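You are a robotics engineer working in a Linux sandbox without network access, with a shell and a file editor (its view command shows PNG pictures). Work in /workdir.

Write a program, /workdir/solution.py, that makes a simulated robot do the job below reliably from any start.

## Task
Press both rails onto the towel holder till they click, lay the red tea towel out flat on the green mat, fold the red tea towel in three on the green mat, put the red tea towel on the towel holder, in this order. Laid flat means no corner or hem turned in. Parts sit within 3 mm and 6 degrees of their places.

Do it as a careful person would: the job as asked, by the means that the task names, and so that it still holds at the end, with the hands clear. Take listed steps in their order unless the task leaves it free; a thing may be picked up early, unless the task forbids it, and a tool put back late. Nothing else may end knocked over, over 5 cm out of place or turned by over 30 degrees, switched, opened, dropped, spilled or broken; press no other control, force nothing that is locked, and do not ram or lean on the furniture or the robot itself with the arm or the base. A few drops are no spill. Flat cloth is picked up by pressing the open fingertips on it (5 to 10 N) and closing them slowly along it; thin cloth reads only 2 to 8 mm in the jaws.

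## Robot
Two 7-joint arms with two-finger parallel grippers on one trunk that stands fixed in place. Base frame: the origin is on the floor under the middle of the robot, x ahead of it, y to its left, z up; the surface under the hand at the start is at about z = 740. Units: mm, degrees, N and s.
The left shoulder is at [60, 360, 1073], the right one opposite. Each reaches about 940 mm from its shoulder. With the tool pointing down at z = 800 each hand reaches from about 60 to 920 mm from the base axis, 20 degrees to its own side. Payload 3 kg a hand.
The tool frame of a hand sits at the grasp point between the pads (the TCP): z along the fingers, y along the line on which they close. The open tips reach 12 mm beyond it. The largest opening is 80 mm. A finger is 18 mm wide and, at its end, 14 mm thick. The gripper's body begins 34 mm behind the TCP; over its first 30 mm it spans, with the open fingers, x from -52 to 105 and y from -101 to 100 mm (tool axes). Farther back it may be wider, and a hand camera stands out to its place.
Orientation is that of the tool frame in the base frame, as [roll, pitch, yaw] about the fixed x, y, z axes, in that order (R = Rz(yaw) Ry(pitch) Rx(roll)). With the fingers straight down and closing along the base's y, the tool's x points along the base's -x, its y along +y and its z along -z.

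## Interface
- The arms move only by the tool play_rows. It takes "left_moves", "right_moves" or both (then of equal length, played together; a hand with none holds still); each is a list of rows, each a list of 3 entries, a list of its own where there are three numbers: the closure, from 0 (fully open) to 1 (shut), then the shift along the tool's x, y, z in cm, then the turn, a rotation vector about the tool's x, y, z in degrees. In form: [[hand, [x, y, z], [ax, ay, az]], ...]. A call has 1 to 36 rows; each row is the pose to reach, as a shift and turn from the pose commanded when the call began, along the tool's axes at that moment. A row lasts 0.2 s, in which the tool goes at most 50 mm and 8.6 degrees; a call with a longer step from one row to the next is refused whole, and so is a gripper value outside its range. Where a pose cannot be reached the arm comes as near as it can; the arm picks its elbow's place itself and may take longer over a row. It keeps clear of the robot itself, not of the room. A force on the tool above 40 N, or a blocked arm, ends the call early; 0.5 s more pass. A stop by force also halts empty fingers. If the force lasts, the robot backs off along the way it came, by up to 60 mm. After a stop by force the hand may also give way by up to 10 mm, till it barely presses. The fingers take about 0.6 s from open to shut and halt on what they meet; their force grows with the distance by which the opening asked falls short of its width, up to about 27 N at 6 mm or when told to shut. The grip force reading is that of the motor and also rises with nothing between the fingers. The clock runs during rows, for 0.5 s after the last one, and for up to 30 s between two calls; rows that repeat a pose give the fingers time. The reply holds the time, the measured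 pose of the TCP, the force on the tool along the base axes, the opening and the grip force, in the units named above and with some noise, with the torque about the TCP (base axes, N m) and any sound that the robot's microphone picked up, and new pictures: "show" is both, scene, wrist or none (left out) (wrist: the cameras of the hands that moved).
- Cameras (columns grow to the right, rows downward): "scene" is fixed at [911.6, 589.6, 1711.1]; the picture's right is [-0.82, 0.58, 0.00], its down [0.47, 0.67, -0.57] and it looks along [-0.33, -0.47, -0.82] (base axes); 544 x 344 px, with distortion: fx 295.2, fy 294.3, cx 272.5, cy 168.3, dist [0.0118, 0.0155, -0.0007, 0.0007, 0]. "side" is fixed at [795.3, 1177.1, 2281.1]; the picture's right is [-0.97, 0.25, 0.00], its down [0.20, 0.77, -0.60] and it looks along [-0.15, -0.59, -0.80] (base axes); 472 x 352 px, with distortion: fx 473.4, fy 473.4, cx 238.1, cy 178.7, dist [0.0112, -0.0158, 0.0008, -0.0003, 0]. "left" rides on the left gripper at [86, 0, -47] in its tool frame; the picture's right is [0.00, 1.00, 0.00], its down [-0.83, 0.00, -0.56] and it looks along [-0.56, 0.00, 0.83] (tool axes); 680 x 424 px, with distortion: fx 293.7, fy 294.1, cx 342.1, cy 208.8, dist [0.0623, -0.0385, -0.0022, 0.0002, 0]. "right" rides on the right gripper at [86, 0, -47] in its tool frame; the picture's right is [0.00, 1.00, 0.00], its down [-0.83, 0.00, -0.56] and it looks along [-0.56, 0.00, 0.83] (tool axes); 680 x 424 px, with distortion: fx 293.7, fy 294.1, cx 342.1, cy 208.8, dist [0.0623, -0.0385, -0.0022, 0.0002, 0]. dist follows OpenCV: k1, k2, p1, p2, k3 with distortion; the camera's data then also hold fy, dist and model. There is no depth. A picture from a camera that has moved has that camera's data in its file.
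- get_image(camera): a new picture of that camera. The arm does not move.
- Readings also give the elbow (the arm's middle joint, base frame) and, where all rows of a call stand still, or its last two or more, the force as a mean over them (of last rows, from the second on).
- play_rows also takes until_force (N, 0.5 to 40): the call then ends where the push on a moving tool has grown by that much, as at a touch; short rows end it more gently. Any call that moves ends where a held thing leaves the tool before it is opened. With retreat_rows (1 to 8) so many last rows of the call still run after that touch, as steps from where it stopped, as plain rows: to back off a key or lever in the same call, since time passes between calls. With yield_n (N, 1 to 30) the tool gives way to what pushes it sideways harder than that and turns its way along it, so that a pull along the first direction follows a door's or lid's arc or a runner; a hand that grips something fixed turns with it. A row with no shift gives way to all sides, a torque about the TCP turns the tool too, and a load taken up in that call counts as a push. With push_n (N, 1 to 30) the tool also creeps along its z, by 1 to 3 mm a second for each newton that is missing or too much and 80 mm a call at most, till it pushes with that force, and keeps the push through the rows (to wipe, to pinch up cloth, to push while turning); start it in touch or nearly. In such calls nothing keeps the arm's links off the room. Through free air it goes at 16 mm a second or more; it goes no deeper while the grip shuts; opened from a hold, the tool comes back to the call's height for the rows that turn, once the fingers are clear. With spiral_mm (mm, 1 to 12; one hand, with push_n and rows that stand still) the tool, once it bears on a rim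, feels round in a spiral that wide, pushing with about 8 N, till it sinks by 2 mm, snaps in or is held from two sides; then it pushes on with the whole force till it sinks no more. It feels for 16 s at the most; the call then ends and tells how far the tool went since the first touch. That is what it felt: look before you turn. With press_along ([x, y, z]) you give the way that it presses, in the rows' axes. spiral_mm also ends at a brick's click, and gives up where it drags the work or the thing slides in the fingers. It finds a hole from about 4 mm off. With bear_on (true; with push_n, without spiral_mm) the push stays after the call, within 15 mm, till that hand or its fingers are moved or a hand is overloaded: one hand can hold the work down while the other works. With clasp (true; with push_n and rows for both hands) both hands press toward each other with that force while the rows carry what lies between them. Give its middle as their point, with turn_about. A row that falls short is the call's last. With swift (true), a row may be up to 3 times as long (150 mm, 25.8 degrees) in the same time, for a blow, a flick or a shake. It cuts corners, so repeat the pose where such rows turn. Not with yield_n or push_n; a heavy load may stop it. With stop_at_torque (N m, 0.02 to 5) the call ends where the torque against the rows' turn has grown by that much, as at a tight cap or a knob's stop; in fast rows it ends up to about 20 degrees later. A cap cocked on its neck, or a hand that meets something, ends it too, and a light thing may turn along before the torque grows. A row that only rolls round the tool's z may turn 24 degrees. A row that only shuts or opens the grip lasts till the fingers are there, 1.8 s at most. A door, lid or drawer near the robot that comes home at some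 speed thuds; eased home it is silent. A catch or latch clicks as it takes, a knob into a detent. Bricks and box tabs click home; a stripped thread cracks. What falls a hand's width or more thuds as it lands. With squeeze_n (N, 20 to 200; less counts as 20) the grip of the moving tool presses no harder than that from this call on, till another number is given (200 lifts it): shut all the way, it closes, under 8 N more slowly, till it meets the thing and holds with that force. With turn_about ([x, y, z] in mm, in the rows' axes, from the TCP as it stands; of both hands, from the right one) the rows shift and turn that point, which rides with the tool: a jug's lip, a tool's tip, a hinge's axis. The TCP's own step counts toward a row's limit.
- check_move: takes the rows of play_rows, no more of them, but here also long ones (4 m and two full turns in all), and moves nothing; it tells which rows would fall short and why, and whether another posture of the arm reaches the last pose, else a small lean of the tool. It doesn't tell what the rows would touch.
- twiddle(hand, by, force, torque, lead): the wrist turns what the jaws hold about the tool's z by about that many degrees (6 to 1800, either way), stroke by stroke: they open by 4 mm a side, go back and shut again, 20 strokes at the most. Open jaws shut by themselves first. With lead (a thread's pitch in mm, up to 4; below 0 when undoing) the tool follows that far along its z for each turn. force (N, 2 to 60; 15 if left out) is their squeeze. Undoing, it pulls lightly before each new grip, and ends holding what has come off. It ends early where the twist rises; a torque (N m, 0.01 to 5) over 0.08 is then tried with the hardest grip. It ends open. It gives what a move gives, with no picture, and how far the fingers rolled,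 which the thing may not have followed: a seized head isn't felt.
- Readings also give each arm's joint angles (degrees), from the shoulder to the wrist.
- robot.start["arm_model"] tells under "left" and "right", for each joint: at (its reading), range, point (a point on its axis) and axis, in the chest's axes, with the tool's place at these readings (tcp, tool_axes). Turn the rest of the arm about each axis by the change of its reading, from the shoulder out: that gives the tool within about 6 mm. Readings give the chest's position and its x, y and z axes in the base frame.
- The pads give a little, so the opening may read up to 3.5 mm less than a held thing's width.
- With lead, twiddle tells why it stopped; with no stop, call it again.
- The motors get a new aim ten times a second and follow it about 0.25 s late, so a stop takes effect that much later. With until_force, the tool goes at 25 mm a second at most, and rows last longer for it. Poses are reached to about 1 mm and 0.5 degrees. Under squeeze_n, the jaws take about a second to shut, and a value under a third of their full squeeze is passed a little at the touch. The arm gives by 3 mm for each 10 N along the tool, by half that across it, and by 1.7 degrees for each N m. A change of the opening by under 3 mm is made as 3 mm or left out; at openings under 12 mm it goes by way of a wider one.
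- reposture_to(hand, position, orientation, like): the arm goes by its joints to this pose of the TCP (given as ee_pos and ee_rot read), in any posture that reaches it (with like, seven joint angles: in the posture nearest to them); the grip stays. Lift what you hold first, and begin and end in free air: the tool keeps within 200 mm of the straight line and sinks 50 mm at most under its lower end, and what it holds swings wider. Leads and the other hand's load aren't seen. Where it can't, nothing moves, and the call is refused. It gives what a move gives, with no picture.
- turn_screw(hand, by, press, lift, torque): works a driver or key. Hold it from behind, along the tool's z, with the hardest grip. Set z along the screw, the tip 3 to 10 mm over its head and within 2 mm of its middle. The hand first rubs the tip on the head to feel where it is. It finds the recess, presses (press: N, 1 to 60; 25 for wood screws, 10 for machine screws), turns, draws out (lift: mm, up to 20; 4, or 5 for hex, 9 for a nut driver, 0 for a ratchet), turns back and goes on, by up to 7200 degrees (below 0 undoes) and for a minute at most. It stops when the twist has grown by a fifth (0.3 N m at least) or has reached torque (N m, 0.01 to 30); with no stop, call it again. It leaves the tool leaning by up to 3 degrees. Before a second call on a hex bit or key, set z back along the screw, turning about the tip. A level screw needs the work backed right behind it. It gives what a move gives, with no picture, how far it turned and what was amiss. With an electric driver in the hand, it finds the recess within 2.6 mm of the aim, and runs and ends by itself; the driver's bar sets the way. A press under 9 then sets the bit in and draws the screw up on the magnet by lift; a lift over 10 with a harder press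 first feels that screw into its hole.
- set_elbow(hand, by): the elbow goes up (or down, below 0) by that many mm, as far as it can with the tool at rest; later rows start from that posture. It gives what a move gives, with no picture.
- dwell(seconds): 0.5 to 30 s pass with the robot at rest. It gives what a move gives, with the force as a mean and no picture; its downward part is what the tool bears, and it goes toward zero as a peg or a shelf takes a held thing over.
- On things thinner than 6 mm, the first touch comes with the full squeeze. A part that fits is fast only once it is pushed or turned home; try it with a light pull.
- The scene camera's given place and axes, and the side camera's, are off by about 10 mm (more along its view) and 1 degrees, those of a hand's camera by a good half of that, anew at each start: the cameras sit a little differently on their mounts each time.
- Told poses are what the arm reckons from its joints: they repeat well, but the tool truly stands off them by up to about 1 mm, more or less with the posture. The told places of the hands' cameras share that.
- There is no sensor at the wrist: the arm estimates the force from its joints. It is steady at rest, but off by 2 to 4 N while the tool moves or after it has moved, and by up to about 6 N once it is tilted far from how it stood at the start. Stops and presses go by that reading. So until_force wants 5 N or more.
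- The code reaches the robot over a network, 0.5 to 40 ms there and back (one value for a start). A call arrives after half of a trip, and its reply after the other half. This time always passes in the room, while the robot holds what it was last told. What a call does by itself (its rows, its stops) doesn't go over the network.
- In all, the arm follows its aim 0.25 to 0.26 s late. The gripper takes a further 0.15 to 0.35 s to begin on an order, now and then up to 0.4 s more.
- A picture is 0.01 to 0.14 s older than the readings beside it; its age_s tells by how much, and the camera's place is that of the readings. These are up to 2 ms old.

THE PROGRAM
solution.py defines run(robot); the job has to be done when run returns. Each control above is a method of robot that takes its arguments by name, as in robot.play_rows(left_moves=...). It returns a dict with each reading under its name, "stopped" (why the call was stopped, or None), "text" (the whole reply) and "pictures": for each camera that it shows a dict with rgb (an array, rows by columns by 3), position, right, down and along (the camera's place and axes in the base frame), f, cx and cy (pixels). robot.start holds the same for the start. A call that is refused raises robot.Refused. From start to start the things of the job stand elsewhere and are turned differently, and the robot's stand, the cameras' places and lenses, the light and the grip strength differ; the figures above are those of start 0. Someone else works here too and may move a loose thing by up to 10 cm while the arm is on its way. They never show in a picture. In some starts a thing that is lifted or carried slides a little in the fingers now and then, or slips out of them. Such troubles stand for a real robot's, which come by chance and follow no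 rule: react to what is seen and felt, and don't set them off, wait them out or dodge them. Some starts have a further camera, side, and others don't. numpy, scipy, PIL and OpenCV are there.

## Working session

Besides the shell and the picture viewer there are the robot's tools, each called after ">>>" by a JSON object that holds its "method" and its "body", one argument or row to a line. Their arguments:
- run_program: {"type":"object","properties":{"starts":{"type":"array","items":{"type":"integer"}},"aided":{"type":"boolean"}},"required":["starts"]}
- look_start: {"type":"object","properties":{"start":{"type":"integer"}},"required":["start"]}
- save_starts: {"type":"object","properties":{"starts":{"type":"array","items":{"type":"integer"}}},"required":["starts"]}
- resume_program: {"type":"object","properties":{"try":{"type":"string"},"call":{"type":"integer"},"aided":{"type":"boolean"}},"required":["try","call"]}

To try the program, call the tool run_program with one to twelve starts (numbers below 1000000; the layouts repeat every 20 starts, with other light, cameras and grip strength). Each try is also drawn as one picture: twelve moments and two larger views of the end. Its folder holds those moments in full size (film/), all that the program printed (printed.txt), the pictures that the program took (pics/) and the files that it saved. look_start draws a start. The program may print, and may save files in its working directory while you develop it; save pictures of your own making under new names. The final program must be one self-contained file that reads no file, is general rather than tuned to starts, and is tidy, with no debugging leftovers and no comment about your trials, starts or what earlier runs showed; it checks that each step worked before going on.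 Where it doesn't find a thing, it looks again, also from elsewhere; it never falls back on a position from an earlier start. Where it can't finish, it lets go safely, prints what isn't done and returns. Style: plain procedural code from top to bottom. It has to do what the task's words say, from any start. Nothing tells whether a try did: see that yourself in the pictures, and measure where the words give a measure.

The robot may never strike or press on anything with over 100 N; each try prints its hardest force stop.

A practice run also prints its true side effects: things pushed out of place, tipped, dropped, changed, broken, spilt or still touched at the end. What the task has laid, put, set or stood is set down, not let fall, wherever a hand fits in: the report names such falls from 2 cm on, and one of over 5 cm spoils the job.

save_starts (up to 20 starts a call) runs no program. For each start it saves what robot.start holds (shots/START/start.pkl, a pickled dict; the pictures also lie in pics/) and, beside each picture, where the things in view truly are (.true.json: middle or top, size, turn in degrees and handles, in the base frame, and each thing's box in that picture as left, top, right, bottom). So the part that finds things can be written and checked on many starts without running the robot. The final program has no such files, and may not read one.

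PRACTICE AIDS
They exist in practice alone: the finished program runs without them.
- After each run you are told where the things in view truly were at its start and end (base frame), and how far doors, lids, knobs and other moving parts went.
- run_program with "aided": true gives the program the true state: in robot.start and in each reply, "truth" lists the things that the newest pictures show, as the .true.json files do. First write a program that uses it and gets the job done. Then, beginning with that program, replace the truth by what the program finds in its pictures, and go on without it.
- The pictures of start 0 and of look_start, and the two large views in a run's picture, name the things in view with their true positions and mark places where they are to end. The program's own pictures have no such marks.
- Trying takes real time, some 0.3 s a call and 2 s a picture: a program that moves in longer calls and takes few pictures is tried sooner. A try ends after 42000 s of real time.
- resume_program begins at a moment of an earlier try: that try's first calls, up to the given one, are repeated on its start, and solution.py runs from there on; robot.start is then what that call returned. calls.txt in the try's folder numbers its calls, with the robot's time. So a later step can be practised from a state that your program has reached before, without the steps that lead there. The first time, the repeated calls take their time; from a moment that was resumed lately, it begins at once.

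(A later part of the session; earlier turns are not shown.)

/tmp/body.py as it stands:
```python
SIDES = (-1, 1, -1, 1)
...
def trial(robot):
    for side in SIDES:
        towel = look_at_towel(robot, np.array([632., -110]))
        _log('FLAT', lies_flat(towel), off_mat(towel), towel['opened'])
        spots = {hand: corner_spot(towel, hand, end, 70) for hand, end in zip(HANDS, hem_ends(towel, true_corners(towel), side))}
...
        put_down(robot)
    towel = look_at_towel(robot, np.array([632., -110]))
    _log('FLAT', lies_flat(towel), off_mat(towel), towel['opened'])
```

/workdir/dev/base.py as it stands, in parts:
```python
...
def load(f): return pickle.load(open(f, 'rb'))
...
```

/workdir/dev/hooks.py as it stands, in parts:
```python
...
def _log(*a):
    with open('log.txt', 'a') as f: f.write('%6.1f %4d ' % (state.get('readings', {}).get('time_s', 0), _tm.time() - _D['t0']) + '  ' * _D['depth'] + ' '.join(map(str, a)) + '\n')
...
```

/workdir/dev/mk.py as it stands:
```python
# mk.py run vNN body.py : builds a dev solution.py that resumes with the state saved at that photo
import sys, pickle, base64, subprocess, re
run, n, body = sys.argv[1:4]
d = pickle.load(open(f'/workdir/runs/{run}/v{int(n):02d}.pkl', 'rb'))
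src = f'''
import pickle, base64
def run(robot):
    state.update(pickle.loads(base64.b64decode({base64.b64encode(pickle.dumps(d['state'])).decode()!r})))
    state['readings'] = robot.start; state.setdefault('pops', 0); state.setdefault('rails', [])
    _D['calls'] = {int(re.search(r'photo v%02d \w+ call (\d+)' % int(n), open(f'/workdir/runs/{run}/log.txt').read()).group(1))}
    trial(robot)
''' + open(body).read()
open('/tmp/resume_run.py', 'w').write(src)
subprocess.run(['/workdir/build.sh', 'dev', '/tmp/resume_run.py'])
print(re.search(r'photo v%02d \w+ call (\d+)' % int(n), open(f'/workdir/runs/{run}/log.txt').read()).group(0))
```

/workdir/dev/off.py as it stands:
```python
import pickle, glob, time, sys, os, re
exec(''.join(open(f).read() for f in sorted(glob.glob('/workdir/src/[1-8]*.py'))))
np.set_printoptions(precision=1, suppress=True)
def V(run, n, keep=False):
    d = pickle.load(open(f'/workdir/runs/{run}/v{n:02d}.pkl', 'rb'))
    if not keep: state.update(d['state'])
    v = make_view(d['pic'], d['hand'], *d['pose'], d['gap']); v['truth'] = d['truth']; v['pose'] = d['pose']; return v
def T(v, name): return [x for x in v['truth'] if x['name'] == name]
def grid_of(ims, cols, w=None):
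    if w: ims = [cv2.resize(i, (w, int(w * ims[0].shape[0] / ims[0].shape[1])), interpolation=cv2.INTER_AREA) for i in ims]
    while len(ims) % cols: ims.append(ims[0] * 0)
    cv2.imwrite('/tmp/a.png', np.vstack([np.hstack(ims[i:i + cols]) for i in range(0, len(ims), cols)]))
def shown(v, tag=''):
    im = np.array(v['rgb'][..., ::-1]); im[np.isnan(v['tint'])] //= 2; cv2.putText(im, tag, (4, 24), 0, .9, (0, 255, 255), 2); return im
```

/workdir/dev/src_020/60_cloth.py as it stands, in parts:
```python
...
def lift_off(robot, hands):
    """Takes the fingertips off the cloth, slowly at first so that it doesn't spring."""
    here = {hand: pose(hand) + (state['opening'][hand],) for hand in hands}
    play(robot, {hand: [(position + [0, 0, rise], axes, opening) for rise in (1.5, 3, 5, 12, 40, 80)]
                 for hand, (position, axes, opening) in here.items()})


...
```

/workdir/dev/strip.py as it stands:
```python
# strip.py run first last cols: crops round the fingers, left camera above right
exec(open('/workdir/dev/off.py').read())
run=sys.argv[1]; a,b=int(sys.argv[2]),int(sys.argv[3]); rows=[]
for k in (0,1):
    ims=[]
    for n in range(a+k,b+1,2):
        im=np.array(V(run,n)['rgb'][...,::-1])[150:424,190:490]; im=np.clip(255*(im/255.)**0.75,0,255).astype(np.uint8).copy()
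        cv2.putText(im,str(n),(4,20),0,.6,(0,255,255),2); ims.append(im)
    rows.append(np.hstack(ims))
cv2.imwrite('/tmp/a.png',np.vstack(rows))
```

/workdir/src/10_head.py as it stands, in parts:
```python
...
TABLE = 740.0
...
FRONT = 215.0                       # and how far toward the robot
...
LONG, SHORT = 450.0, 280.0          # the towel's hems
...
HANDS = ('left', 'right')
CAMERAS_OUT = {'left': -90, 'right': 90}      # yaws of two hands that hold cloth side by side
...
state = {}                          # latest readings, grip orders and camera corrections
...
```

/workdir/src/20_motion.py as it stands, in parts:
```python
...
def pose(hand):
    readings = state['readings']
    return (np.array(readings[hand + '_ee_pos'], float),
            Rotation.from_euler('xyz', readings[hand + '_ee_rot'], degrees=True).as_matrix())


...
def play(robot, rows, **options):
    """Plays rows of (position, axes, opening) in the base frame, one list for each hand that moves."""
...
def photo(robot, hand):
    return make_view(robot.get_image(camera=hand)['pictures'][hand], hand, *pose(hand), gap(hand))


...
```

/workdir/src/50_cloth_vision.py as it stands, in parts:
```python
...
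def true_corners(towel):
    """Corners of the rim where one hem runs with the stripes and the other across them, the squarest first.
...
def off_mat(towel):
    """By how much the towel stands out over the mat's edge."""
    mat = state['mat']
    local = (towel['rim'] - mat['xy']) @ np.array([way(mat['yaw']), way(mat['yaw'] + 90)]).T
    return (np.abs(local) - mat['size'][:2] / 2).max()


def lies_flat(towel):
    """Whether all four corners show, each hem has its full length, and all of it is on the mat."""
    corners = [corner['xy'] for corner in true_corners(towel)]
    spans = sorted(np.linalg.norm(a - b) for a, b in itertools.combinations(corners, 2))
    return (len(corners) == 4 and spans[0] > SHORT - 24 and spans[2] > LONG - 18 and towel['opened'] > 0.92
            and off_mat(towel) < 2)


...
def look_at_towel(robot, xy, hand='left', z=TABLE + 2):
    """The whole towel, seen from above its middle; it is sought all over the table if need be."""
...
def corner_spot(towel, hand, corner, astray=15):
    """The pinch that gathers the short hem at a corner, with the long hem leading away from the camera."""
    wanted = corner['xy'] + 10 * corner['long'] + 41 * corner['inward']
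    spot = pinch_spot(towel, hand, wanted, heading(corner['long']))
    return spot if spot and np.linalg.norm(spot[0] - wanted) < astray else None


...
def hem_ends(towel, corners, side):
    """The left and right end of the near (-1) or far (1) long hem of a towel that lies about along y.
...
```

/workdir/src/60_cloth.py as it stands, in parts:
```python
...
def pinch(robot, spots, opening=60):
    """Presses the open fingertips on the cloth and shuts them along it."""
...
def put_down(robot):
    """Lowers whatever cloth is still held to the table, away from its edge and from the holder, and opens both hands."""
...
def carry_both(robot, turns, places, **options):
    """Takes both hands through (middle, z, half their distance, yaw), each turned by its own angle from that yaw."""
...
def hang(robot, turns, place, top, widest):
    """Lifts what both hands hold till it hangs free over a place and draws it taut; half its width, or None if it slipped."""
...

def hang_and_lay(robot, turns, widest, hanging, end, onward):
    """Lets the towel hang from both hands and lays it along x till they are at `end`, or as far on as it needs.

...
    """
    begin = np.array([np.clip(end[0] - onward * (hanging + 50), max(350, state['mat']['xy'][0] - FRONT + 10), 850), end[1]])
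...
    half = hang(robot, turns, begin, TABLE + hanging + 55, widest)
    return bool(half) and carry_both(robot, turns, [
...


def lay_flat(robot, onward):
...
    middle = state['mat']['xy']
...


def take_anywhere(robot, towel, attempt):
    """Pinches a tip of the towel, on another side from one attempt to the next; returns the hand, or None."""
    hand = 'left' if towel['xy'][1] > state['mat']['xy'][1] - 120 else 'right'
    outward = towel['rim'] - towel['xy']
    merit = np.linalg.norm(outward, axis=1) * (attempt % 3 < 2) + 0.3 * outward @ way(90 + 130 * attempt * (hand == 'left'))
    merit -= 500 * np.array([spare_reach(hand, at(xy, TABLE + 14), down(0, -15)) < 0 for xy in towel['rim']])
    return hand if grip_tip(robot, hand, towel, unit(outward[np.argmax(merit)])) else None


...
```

```bash
cd /workdir; grep -E "TAG|photo v.. left|half|push_n|Trace|Error" runs/041_start14/log.txt | cut -c1-170; python3 dev/strip.py 041_start14 2 13
```

```text
 255.0    4   photo v01 left call 117 0.98 [[763, 105, 741], [493, 92, 741], [510, -350, 741], [783, -335, 744]]
 266.8  100   ! call 120 {'push_n': 8} l [718.5, 87.4, 753.8] F[-2.4, 1.5, 8.2] w2.5 r [746.4, -324.7, 756.2] F[0.9, 0.8, 8.4] w2.8 miss 2  []
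 267.7  113 TAG pinched [717.2, 87.7, 760.2] [744.8, -325.2, 763.5] 2.5 2.8
 267.7  115 photo v02 left call 122 0.87 [[731, 107, 750], [514, 94, 741], [532, -350, 741], [762, -337, 741]]
 272.6  170 half 209.75014688596573
 272.6  170 TAG hanging [428.2, 112.5, 1017.5] [427.7, -313.0, 1017.7] 2.5 2.8
 272.6  171 photo v04 left call 126 0.09 [[443, 124, 1005], [418, 129, 798], [440, -303, 781], [432, -316, 983]]
 276.3  211 TAG high [699.7, 109.6, 802.6] [700.6, -310.3, 803.7] 2.5 2.8
 276.3  212 photo v06 left call 130 0.79 [[715, 123, 789], [509, 133, 741], [493, -310, 741], [706, -313, 769]]
 277.7  230 TAG down [700.1, 109.1, 756.1] [700.7, -308.8, 757.5] 2.5 2.8
 277.7  232 photo v08 left call 134 0.82 [[715, 126, 743], [508, 130, 741], [493, -311, 741], [718, -318, 741]]
 280.3  257 TAG open [700.5, 110.2, 754.5] [700.0, -309.1, 756.4] 69.5 70.2
 280.3  258 photo v10 left call 137 0.89 [[741, 123, 741], [496, 125, 741], [488, -316, 741], [725, -318, 743]]
 281.3  267 TAG up [700.3, 108.8, 805.1] [699.9, -309.3, 805.5] 69.5 70.2
 281.3  268 photo v12 left call 140 0.9 [[741, 123, 741], [496, 125, 741], [488, -316, 741], [732, -315, 742]]
 285.9  282   photo v14 left call 143 0.9 [[741, 123, 741], [496, 125, 741], [488, -316, 741], [732, -315, 742]]
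```

View /tmp/a.png

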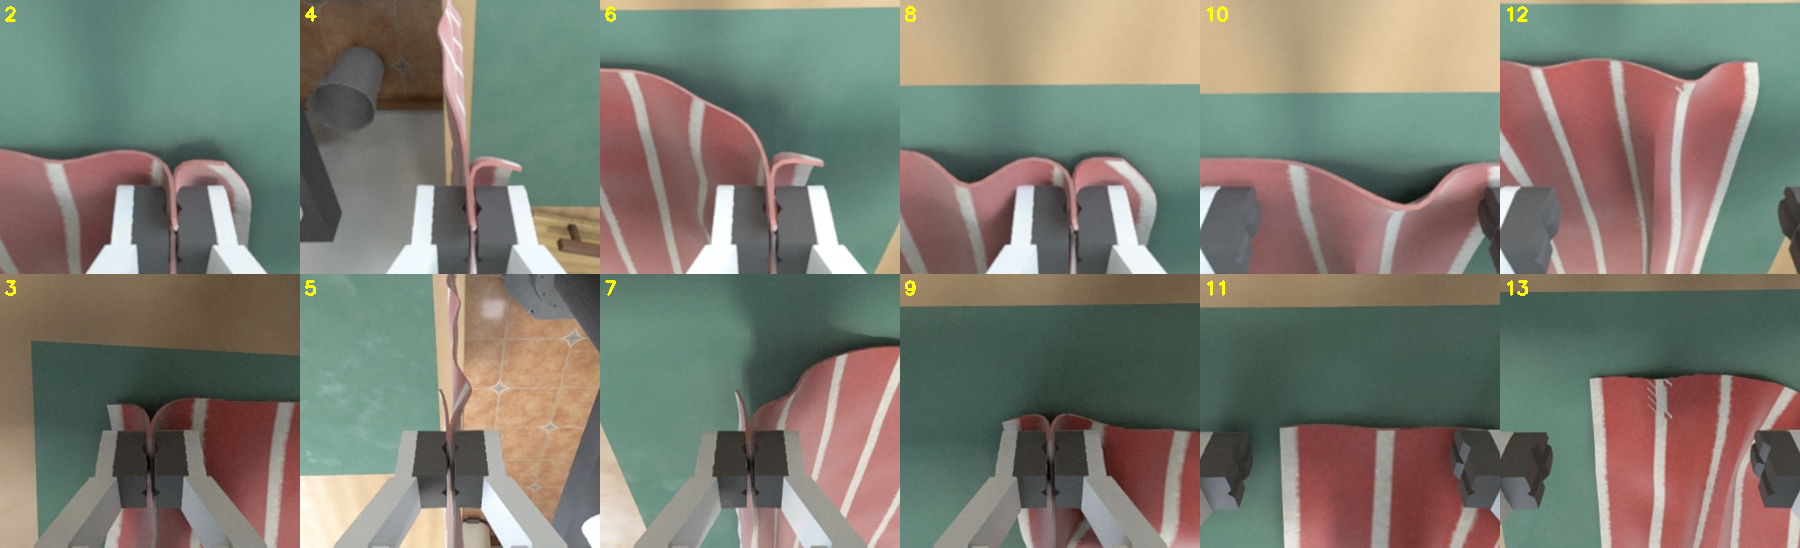

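```bash
cd /workdir; python3 - <<'E'
p='src/60_cloth.py'; s=open(p).read()
a=s.index('def hang_and_lay'); b=s.index('def take_anywhere')
s=s[:a]+'''def hang_and_lay(robot, turns, widest, hanging, end, onward):
    """Lets the towel hang from both hands and lays it along x till they are at `end`, or as far on as it needs.

    The hands come down a little backward at last, so that the hem which sticks out below them isn't swept under.
    """
    begin = np.array([np.clip(end[0] - onward * (hanging + 50), max(350, state['mat']['xy'][0] - FRONT + 10), 850), end[1]])
    end = np.array([max(end[0], begin[0] + hanging), end[1]]) if onward > 0 else end
    half = hang(robot, turns, begin, TABLE + hanging + 55, widest)
    return bool(half) and carry_both(robot, turns, [
        (begin + [onward * 12, 0], TABLE + hanging + 14, half, 0), (end + [onward * 14, 0], TABLE + 66, half, 0),
        (end + [onward * 14, 0], TABLE + 50, half, 0), (end + [onward * 7, 0], TABLE + 30, half, 0),
        (end, TABLE + 15, half, 0)], step=35)


def lay_flat(robot, onward):
    """Lays the towel on the mat from the long hem whose corners the hands hold, and strokes the pleat out of that hem."""
    middle = state['mat']['xy']
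    end = middle + [onward * 43 + np.clip((540 - middle[0]) / 6, -10, 12), 8]
    if hang_and_lay(robot, CAMERAS_OUT, LONG / 2 - 8, 225, end, onward):
        play(robot, {hand: [(pose(hand)[0] + [onward * shift, 0, 0], pose(hand)[1], width) for shift, width in
                            ((0, 0), (0, 0), (0, 0), (0, 0), (2, 20), (8, 40), (16, 40), (25, 40), (35, 40), (45, 40), (54, 40), (60, 40))]
                     for hand in HANDS}, push_n=7)
        lift_off(robot, HANDS)


'''+s[b:]
open(p,'w').write(s)
E
cat > dev/body_lay.py <<'E'
_hl = hang_and_lay
def hang_and_lay(robot, *a):
    r = _hl(robot, *a); photo(robot, 'left'); photo(robot, 'right'); return r
def trial(robot):
    for side in SIDES:
        towel = look_at_towel(robot, np.array([632., -110]))
        _log('FLAT', lies_flat(towel), off_mat(towel), towel['opened'])
        spots = {hand: corner_spot(towel, hand, end, 70) for hand, end in zip(HANDS, hem_ends(towel, true_corners(towel), side))}
        if pinch(robot, spots, 56): lay_flat(robot, side)
        put_down(robot)
    towel = look_at_towel(robot, np.array([632., -110]))
    _log('FLAT', lies_flat(towel), off_mat(towel), towel['opened'])
E
{ echo "SIDES = (-1, 1, -1, 1)"; cat dev/body_lay.py; } > /tmp/body.py; python3 dev/mk.py 016_start14 04 /tmp/body.py
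```

```text
1484 solution.py
photo v04 left call 115
```

>>> {"method": "resume_program", "body": {
  "try": "016_start14",
  "call": 115,
  "aided": true
}}

```text
start 14: the program ran to its end; ended at 376 s after 54 calls; force stops 1, the hardest at 46 N; side effects: none; picture: runs/042_start14/film.png
truly, at the start (base frame, mm): towel holder middle [693.0, -396.0, 754.0], turned -107.0 degrees; side rail middle [682.0, -431.0, 778.0], turned -107.0 degrees; side rail middle [703.0, -362.0, 778.0], turned -107.0 degrees; red tea towel middle [539.0, 270.0, 762.0], its own corners [[579.0, 259.0, 742.0], [608.0, 164.0, 769.0], [431.0, 311.0, 743.0], [599.0, 388.0, 751.0]], 24% lying open; green mat top [620.0, -105.0, 740.0], turned -90.0 degrees; towel holder top [693.0, -396.0, 754.0], turned -107.0 degrees
truly, at the end (base frame, mm): towel holder middle [694.0, -518.0, 754.0], turned -107.0 degrees; side rail middle [665.0, -614.0, 778.0], turned -107.0 degrees; side rail middle [723.0, -422.0, 778.0], turned -107.0 degrees; red tea towel middle [674.0, -93.0, 742.0], its own corners [[754.0, 131.0, 744.0], [561.0, 120.0, 741.0], [553.0, -316.0, 741.0], [765.0, -309.0, 741.0]], 76% lying open; green mat top [620.0, -105.0, 740.0], turned -90.0 degrees; towel holder top [694.0, -518.0, 754.0], turned -107.0 degrees
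```

```bash
cd /workdir; grep -E "FLAT|photo v.. left|push_n|pinch (True|False)|Trace|Error" runs/042_start14/log.txt | cut -c1-190; python3 - <<'E'
exec(open('/workdir/dev/off.py').read())
run='042_start14'; rows=[]
for k in range(4):
    a,b,c=(np.array(V(run,2+3*k+j)['rgb'][...,::-1]) for j in range(3))
    rows.append(np.hstack([a[170:424,220:460],b[170:424,220:460],c[0:254,140:540]]))
grid_of(rows,2)
E
```

```text
 255.0    4   photo v01 left call 117 0.98 [[763, 105, 741], [493, 92, 741], [510, -350, 741], [783, -335, 744]]
 255.0    4 FLAT True -9.293075960669853 0.9285178571428572
 267.5   78   ! call 120 {'push_n': 8} l [538.9, 82.5, 753.9] F[0.9, -3.0, 8.3] w4.0 r [559.4, -307.1, 756.3] F[-0.9, 1.4, 10.8] w2.5 miss 3  []
 269.0   93 < pinch True w 2.5 2.5
 277.7  186     photo v02 left call 125 0.73 [[739, 106, 741], [534, 99, 741], [557, -341, 747], [734, -333, 746]]
 284.4  219   photo v04 left call 130 0.78 [[731, 104, 741], [513, 75, 741], [527, -344, 743], [737, -332, 746]]
 284.4  219 FLAT False -15.28896811349432 0.733125
 293.7  285   ! call 133 {'push_n': 8} l [686.2, 83.7, 754.0] F[-0.7, 0.1, 8.0] w2.8 r [695.7, -319.0, 756.2] F[1.0, -2.6, 7.1] w2.5 miss 1  []
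 294.6  297 < pinch True w 2.5 2.5
 303.4  391     photo v05 left call 138 0.74 [[669, 129, 744], [486, 116, 741], [477, -315, 741], [687, -314, 743]]
 306.4  420   ! call 140 {'push_n': 7} l [714.9, 112.3, 755.3] F[-3.1, -0.3, 6.6] w39.2 r [713.0, -308.9, 756.3] F[-1.2, -0.7, 6.5] w40.5 miss 2  []
 312.0  440   photo v07 left call 143 0.86 [[754, 129, 742], [561, 139, 741], [497, -290, 741], [767, -312, 744]]
 312.0  440 FLAT False -11.82249428108031 0.8035178571428572
 324.2  524   ! call 146 {'push_n': 8} l [602.7, 122.5, 754.1] F[1.8, -0.5, 8.0] w5.5 r [541.0, -282.2, 756.4] F[0.8, -0.2, 8.9] w2.8 miss 2  []
 325.6  542 < pinch True w 2.5 2.8
 334.9  641     photo v08 left call 151 0.76 [[731, 141, 741], [565, 109, 741], [551, -325, 742], [761, -299, 745]]
 338.4  683   ! call 153 {'push_n': 7} l [509.5, 114.8, 755.2] F[2.0, -1.4, 3.7] w39.5 r [508.3, -310.2, 757.6] F[4.4, -0.5, 7.3] w39.2 miss 1  []
 345.4  707   photo v10 left call 156 0.83 [[692, 126, 741], [491, 104, 741], [476, -323, 741], [687, -316, 745]]
 345.4  707 FLAT False -11.738309295490467 0.7902678571428572
 357.9  775   ! call 159 {'push_n': 8} l [649.6, 105.5, 754.0] F[-1.7, 1.0, 8.1] w2.8 r [643.2, -300.5, 756.2] F[0.1, -2.0, 9.8] w2.8 miss 2  []
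 358.8  784 < pinch True w 2.5 2.8
 367.2  865     photo v11 left call 164 0.76 [[668, 130, 742], [484, 119, 741], [477, -317, 741], [690, -312, 745]]
 370.2  893   ! call 166 {'push_n': 7} l [713.5, 111.7, 755.2] F[-1.6, -0.5, 7.5] w39.5 r [713.5, -303.1, 757.4] F[-1.5, 1.8, 8.0] w39.5 miss 1  []
 375.7  923   photo v13 left call 169 0.76 [[754, 131, 744], [561, 120, 741], [553, -316, 741], [765, -309, 741]]
 375.7  923 FLAT False -22.831977074521802 0.6917678571428572
```

View /tmp/a.png

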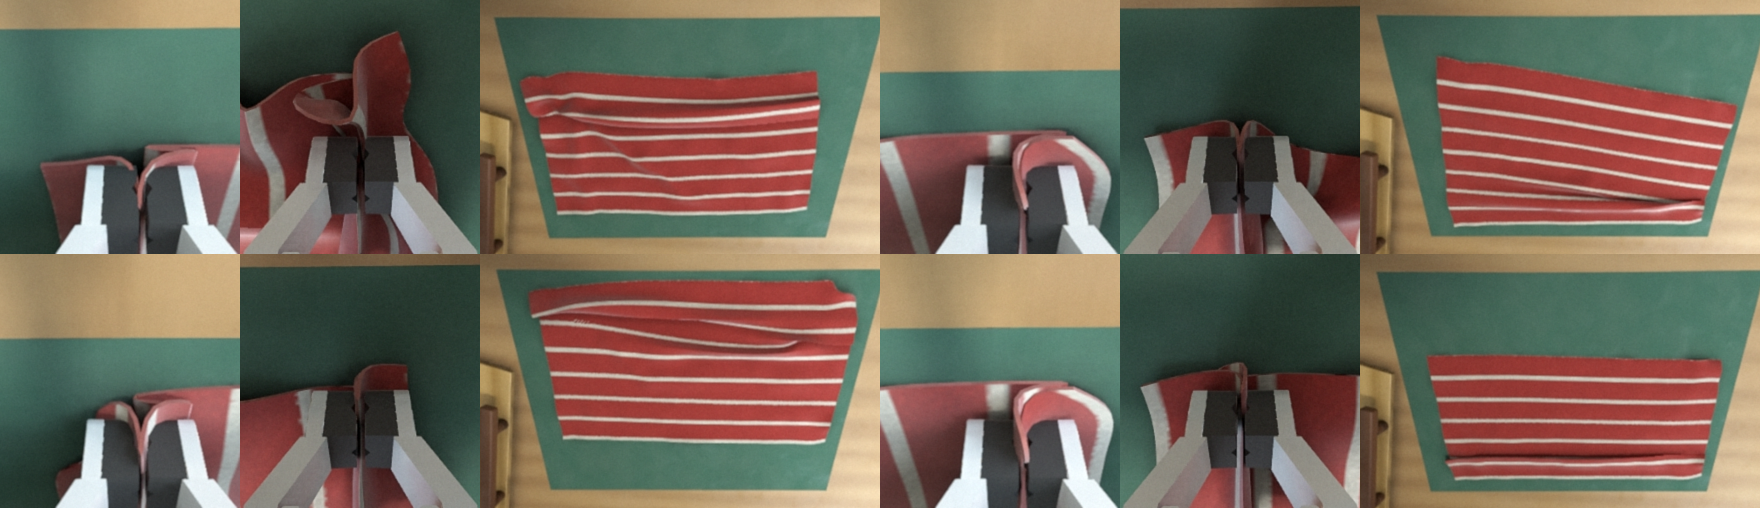

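```bash
cd /workdir; grep -E "limit at" runs/042_start14/log.txt | cut -c1-400; sed -n 8,12p runs/042_start14/joints.txt; python3 - <<'E'
import pickle
d=pickle.load(open('/workdir/runs/042_start14/v02.pkl','rb')); print(d['state'].keys(), d['state']['rails'])
p='src/60_cloth.py'; s=open(p).read()
s=s.replace('''(end + [onward * 14, 0], TABLE + 66, half, 0),
        (end + [onward * 14, 0], TABLE + 50, half, 0), (end + [onward * 7, 0], TABLE + 30, half, 0),
        (end, TABLE + 15, half, 0)], step=35)''','''(end - [onward * 50, 0], TABLE + 58, half, 0),
        (end - [onward * 15, 0], TABLE + 46, half, 0), (end, TABLE + 42, half, 0), (end, TABLE + 40, half, 0),
        (end, TABLE + 27, half, 0), (end, TABLE + 16, half, 0)], step=35)''')
s=s.replace("The hands come down a little backward at last,","The hands come straight down at last,")
s=s.replace("onward * 43 +","onward * 55 +")
open(p,'w').write(s)
E
cat > dev/lays.py <<'E'
exec(open('/workdir/dev/off.py').read())
run=sys.argv[1]; rows=[]
for k in range((len(glob.glob(f'/workdir/runs/{run}/v*.pkl'))-1)//3):
    a,b,c=(np.array(V(run,2+3*k+j)['rgb'][...,::-1]) for j in range(3))
    rows.append(np.hstack([a[170:424,240:440],b[170:424,240:440],c[0:254,150:530]]))
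grid_of(rows,2)
E
{ echo "SIDES = (-1, 1, -1, 1)"; sed 's/^def trial(robot):/def trial(robot):\n    state["rails"] = [{"xy": np.array([723., -422]), "yaw": 163.}]/' dev/body_lay.py; } > /tmp/body.py; python3 dev/mk.py 016_start14 04 /tmp/body.py
```

```text
 277.7  184     ! call 124 {} l [565.5, 99.0, 757.0] F[1.2, -2.0, -1.0] w2.5 r [569.1, -295.5, 757.8] F[0.3, 2.3, 2.0] w2.5 miss 4 stopped in row 17 (right hand): the force on the tool passed its limit at 46 N (the readin []
121 l [537, 84, 761] yaw -90 tilt 0 q [18, 34, 11, 124, -15, 23, -49] elbow [287, 271, 1290] w 2.5
121 r [558, -308, 765] yaw -265 tilt 20 q [-16, 32, 23, 128, -59, 38, -37] elbow [291, -392, 1302] w 2.5
122 l [842, 101, 1021] yaw -89 tilt 15 q [11, 50, 13, 56, -11, 60, -67] elbow [343, 285, 1217] w 2.5
122 r [842, -296, 1020] yaw 89 tilt 4 q [-14, 52, 36, 56, -28, 75, -75] elbow [353, -385, 1216] w 2.5
123 l [841, 103, 1019] yaw -89 tilt 15 q [11, 49, 13, 57, -11, 60, -67] elbow [343, 286, 1219] w 2.5
dict_keys(['opening', 'clicks', 'tints', 'mount', 'mat', 'board', 'rails', 'pops']) [{'xy': array([ 665.82676119, -613.94289112]), 'z': np.float64(793.8898401146015), 'yaw': np.float64(163.4931116156128), 'size': array([220.,  18.,  18.]), 'edge': -1, 'swell': np.float64(-1.7718729030019151), 'support': np.float64(1.0), 'feet': array([0.28212969, 0.95937628])}, {'xy': array([ 723.48828287, -422.03048335]), 'z': np.float64(795.1361588972073), 'yaw': np.float64(162.94671715909578), 'size': array([220.,  18.,  18.]), 'edge': -1, 'swell': np.float64(-2.3321045123105617), 'support': np.float64(0.8529411764705882), 'feet': array([-0.29112223, -0.95668587])}]
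1485 solution.py
photo v04 left call 115
```

>>> {"method": "resume_program", "body": {
  "try": "016_start14",
  "call": 115,
  "aided": true
}}

```text
start 14: the program ran to its end; ended at 377 s after 54 calls; force stops 0; side effects: none; picture: runs/043_start14/film.png
truly, at the start (base frame, mm): towel holder middle [693.0, -396.0, 754.0], turned -107.0 degrees; side rail middle [682.0, -431.0, 778.0], turned -107.0 degrees; side rail middle [703.0, -362.0, 778.0], turned -107.0 degrees; red tea towel middle [539.0, 270.0, 762.0], its own corners [[579.0, 259.0, 742.0], [608.0, 164.0, 769.0], [431.0, 311.0, 743.0], [599.0, 388.0, 751.0]], 24% lying open; green mat top [620.0, -105.0, 740.0], turned -90.0 degrees; towel holder top [693.0, -396.0, 754.0], turned -107.0 degrees
truly, at the end (base frame, mm): towel holder middle [694.0, -518.0, 754.0], turned -107.0 degrees; side rail middle [665.0, -614.0, 778.0], turned -107.0 degrees; side rail middle [723.0, -422.0, 778.0], turned -107.0 degrees; red tea towel middle [633.0, -92.0, 742.0], its own corners [[696.0, 125.0, 741.0], [514.0, 132.0, 741.0], [505.0, -314.0, 741.0], [757.0, -275.0, 748.0]], 83% lying open; green mat top [620.0, -105.0, 740.0], turned -90.0 degrees; towel holder top [694.0, -518.0, 754.0], turned -107.0 degrees
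```

```bash
cd /workdir; grep -E "FLAT|photo v.. left|limit at|pinch (True|False)|Trace|Error" runs/043_start14/log.txt | cut -c1-190; python3 dev/lays.py 043_start14
```

```text
 255.0    6   photo v01 left call 117 0.98 [[763, 105, 741], [493, 92, 741], [510, -350, 741], [783, -335, 744]]
 255.0    6 FLAT True -9.293075960669853 0.9285178571428572
 268.9  130 < pinch True w 2.5 2.5
 277.7  268     photo v02 left call 125 0.77 [[756, 109, 741], [584, 103, 741], [569, -337, 741], [750, -332, 745]]
 286.9  348   photo v04 left call 130 0.8 [[721, 111, 741], [546, 105, 741], [518, -334, 743], [705, -335, 744]]
 286.9  348 FLAT False -25.247090716161978 0.7626964285714286
 297.1  431 < pinch True w 2.5 2.5
 306.1  558     photo v05 left call 138 0.8 [[652, 129, 741], [467, 125, 741], [464, -317, 741], [688, -295, 743]]
 314.9  635   photo v07 left call 143 0.84 [[686, 117, 741], [508, 119, 741], [503, -325, 741], [764, -294, 741]]
 314.9  635 FLAT False -30.379531601661995 0.8061071428571429
 328.1  737 < pinch True w 2.5 2.5
 337.3  843     photo v08 left call 151 0.85 [[754, 138, 741], [559, 123, 741], [538, -324, 741], [771, -301, 746]]
 346.0  911   photo v10 left call 156 0.95 [[717, 134, 741], [480, 124, 741], [462, -318, 741], [732, -304, 747]]
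 346.0  911 FLAT False -11.27077514540477 0.902
 359.1 1018 < pinch True w 2.5 2.5
 368.1 1086     photo v11 left call 164 0.78 [[665, 124, 741], [470, 131, 741], [464, -313, 741], [689, -288, 744]]
 376.6 1126   photo v13 left call 169 0.83 [[696, 125, 741], [514, 132, 741], [505, -314, 741], [757, -275, 748]]
 376.6 1126 FLAT False -17.678072006849703 0.7962321428571428
```

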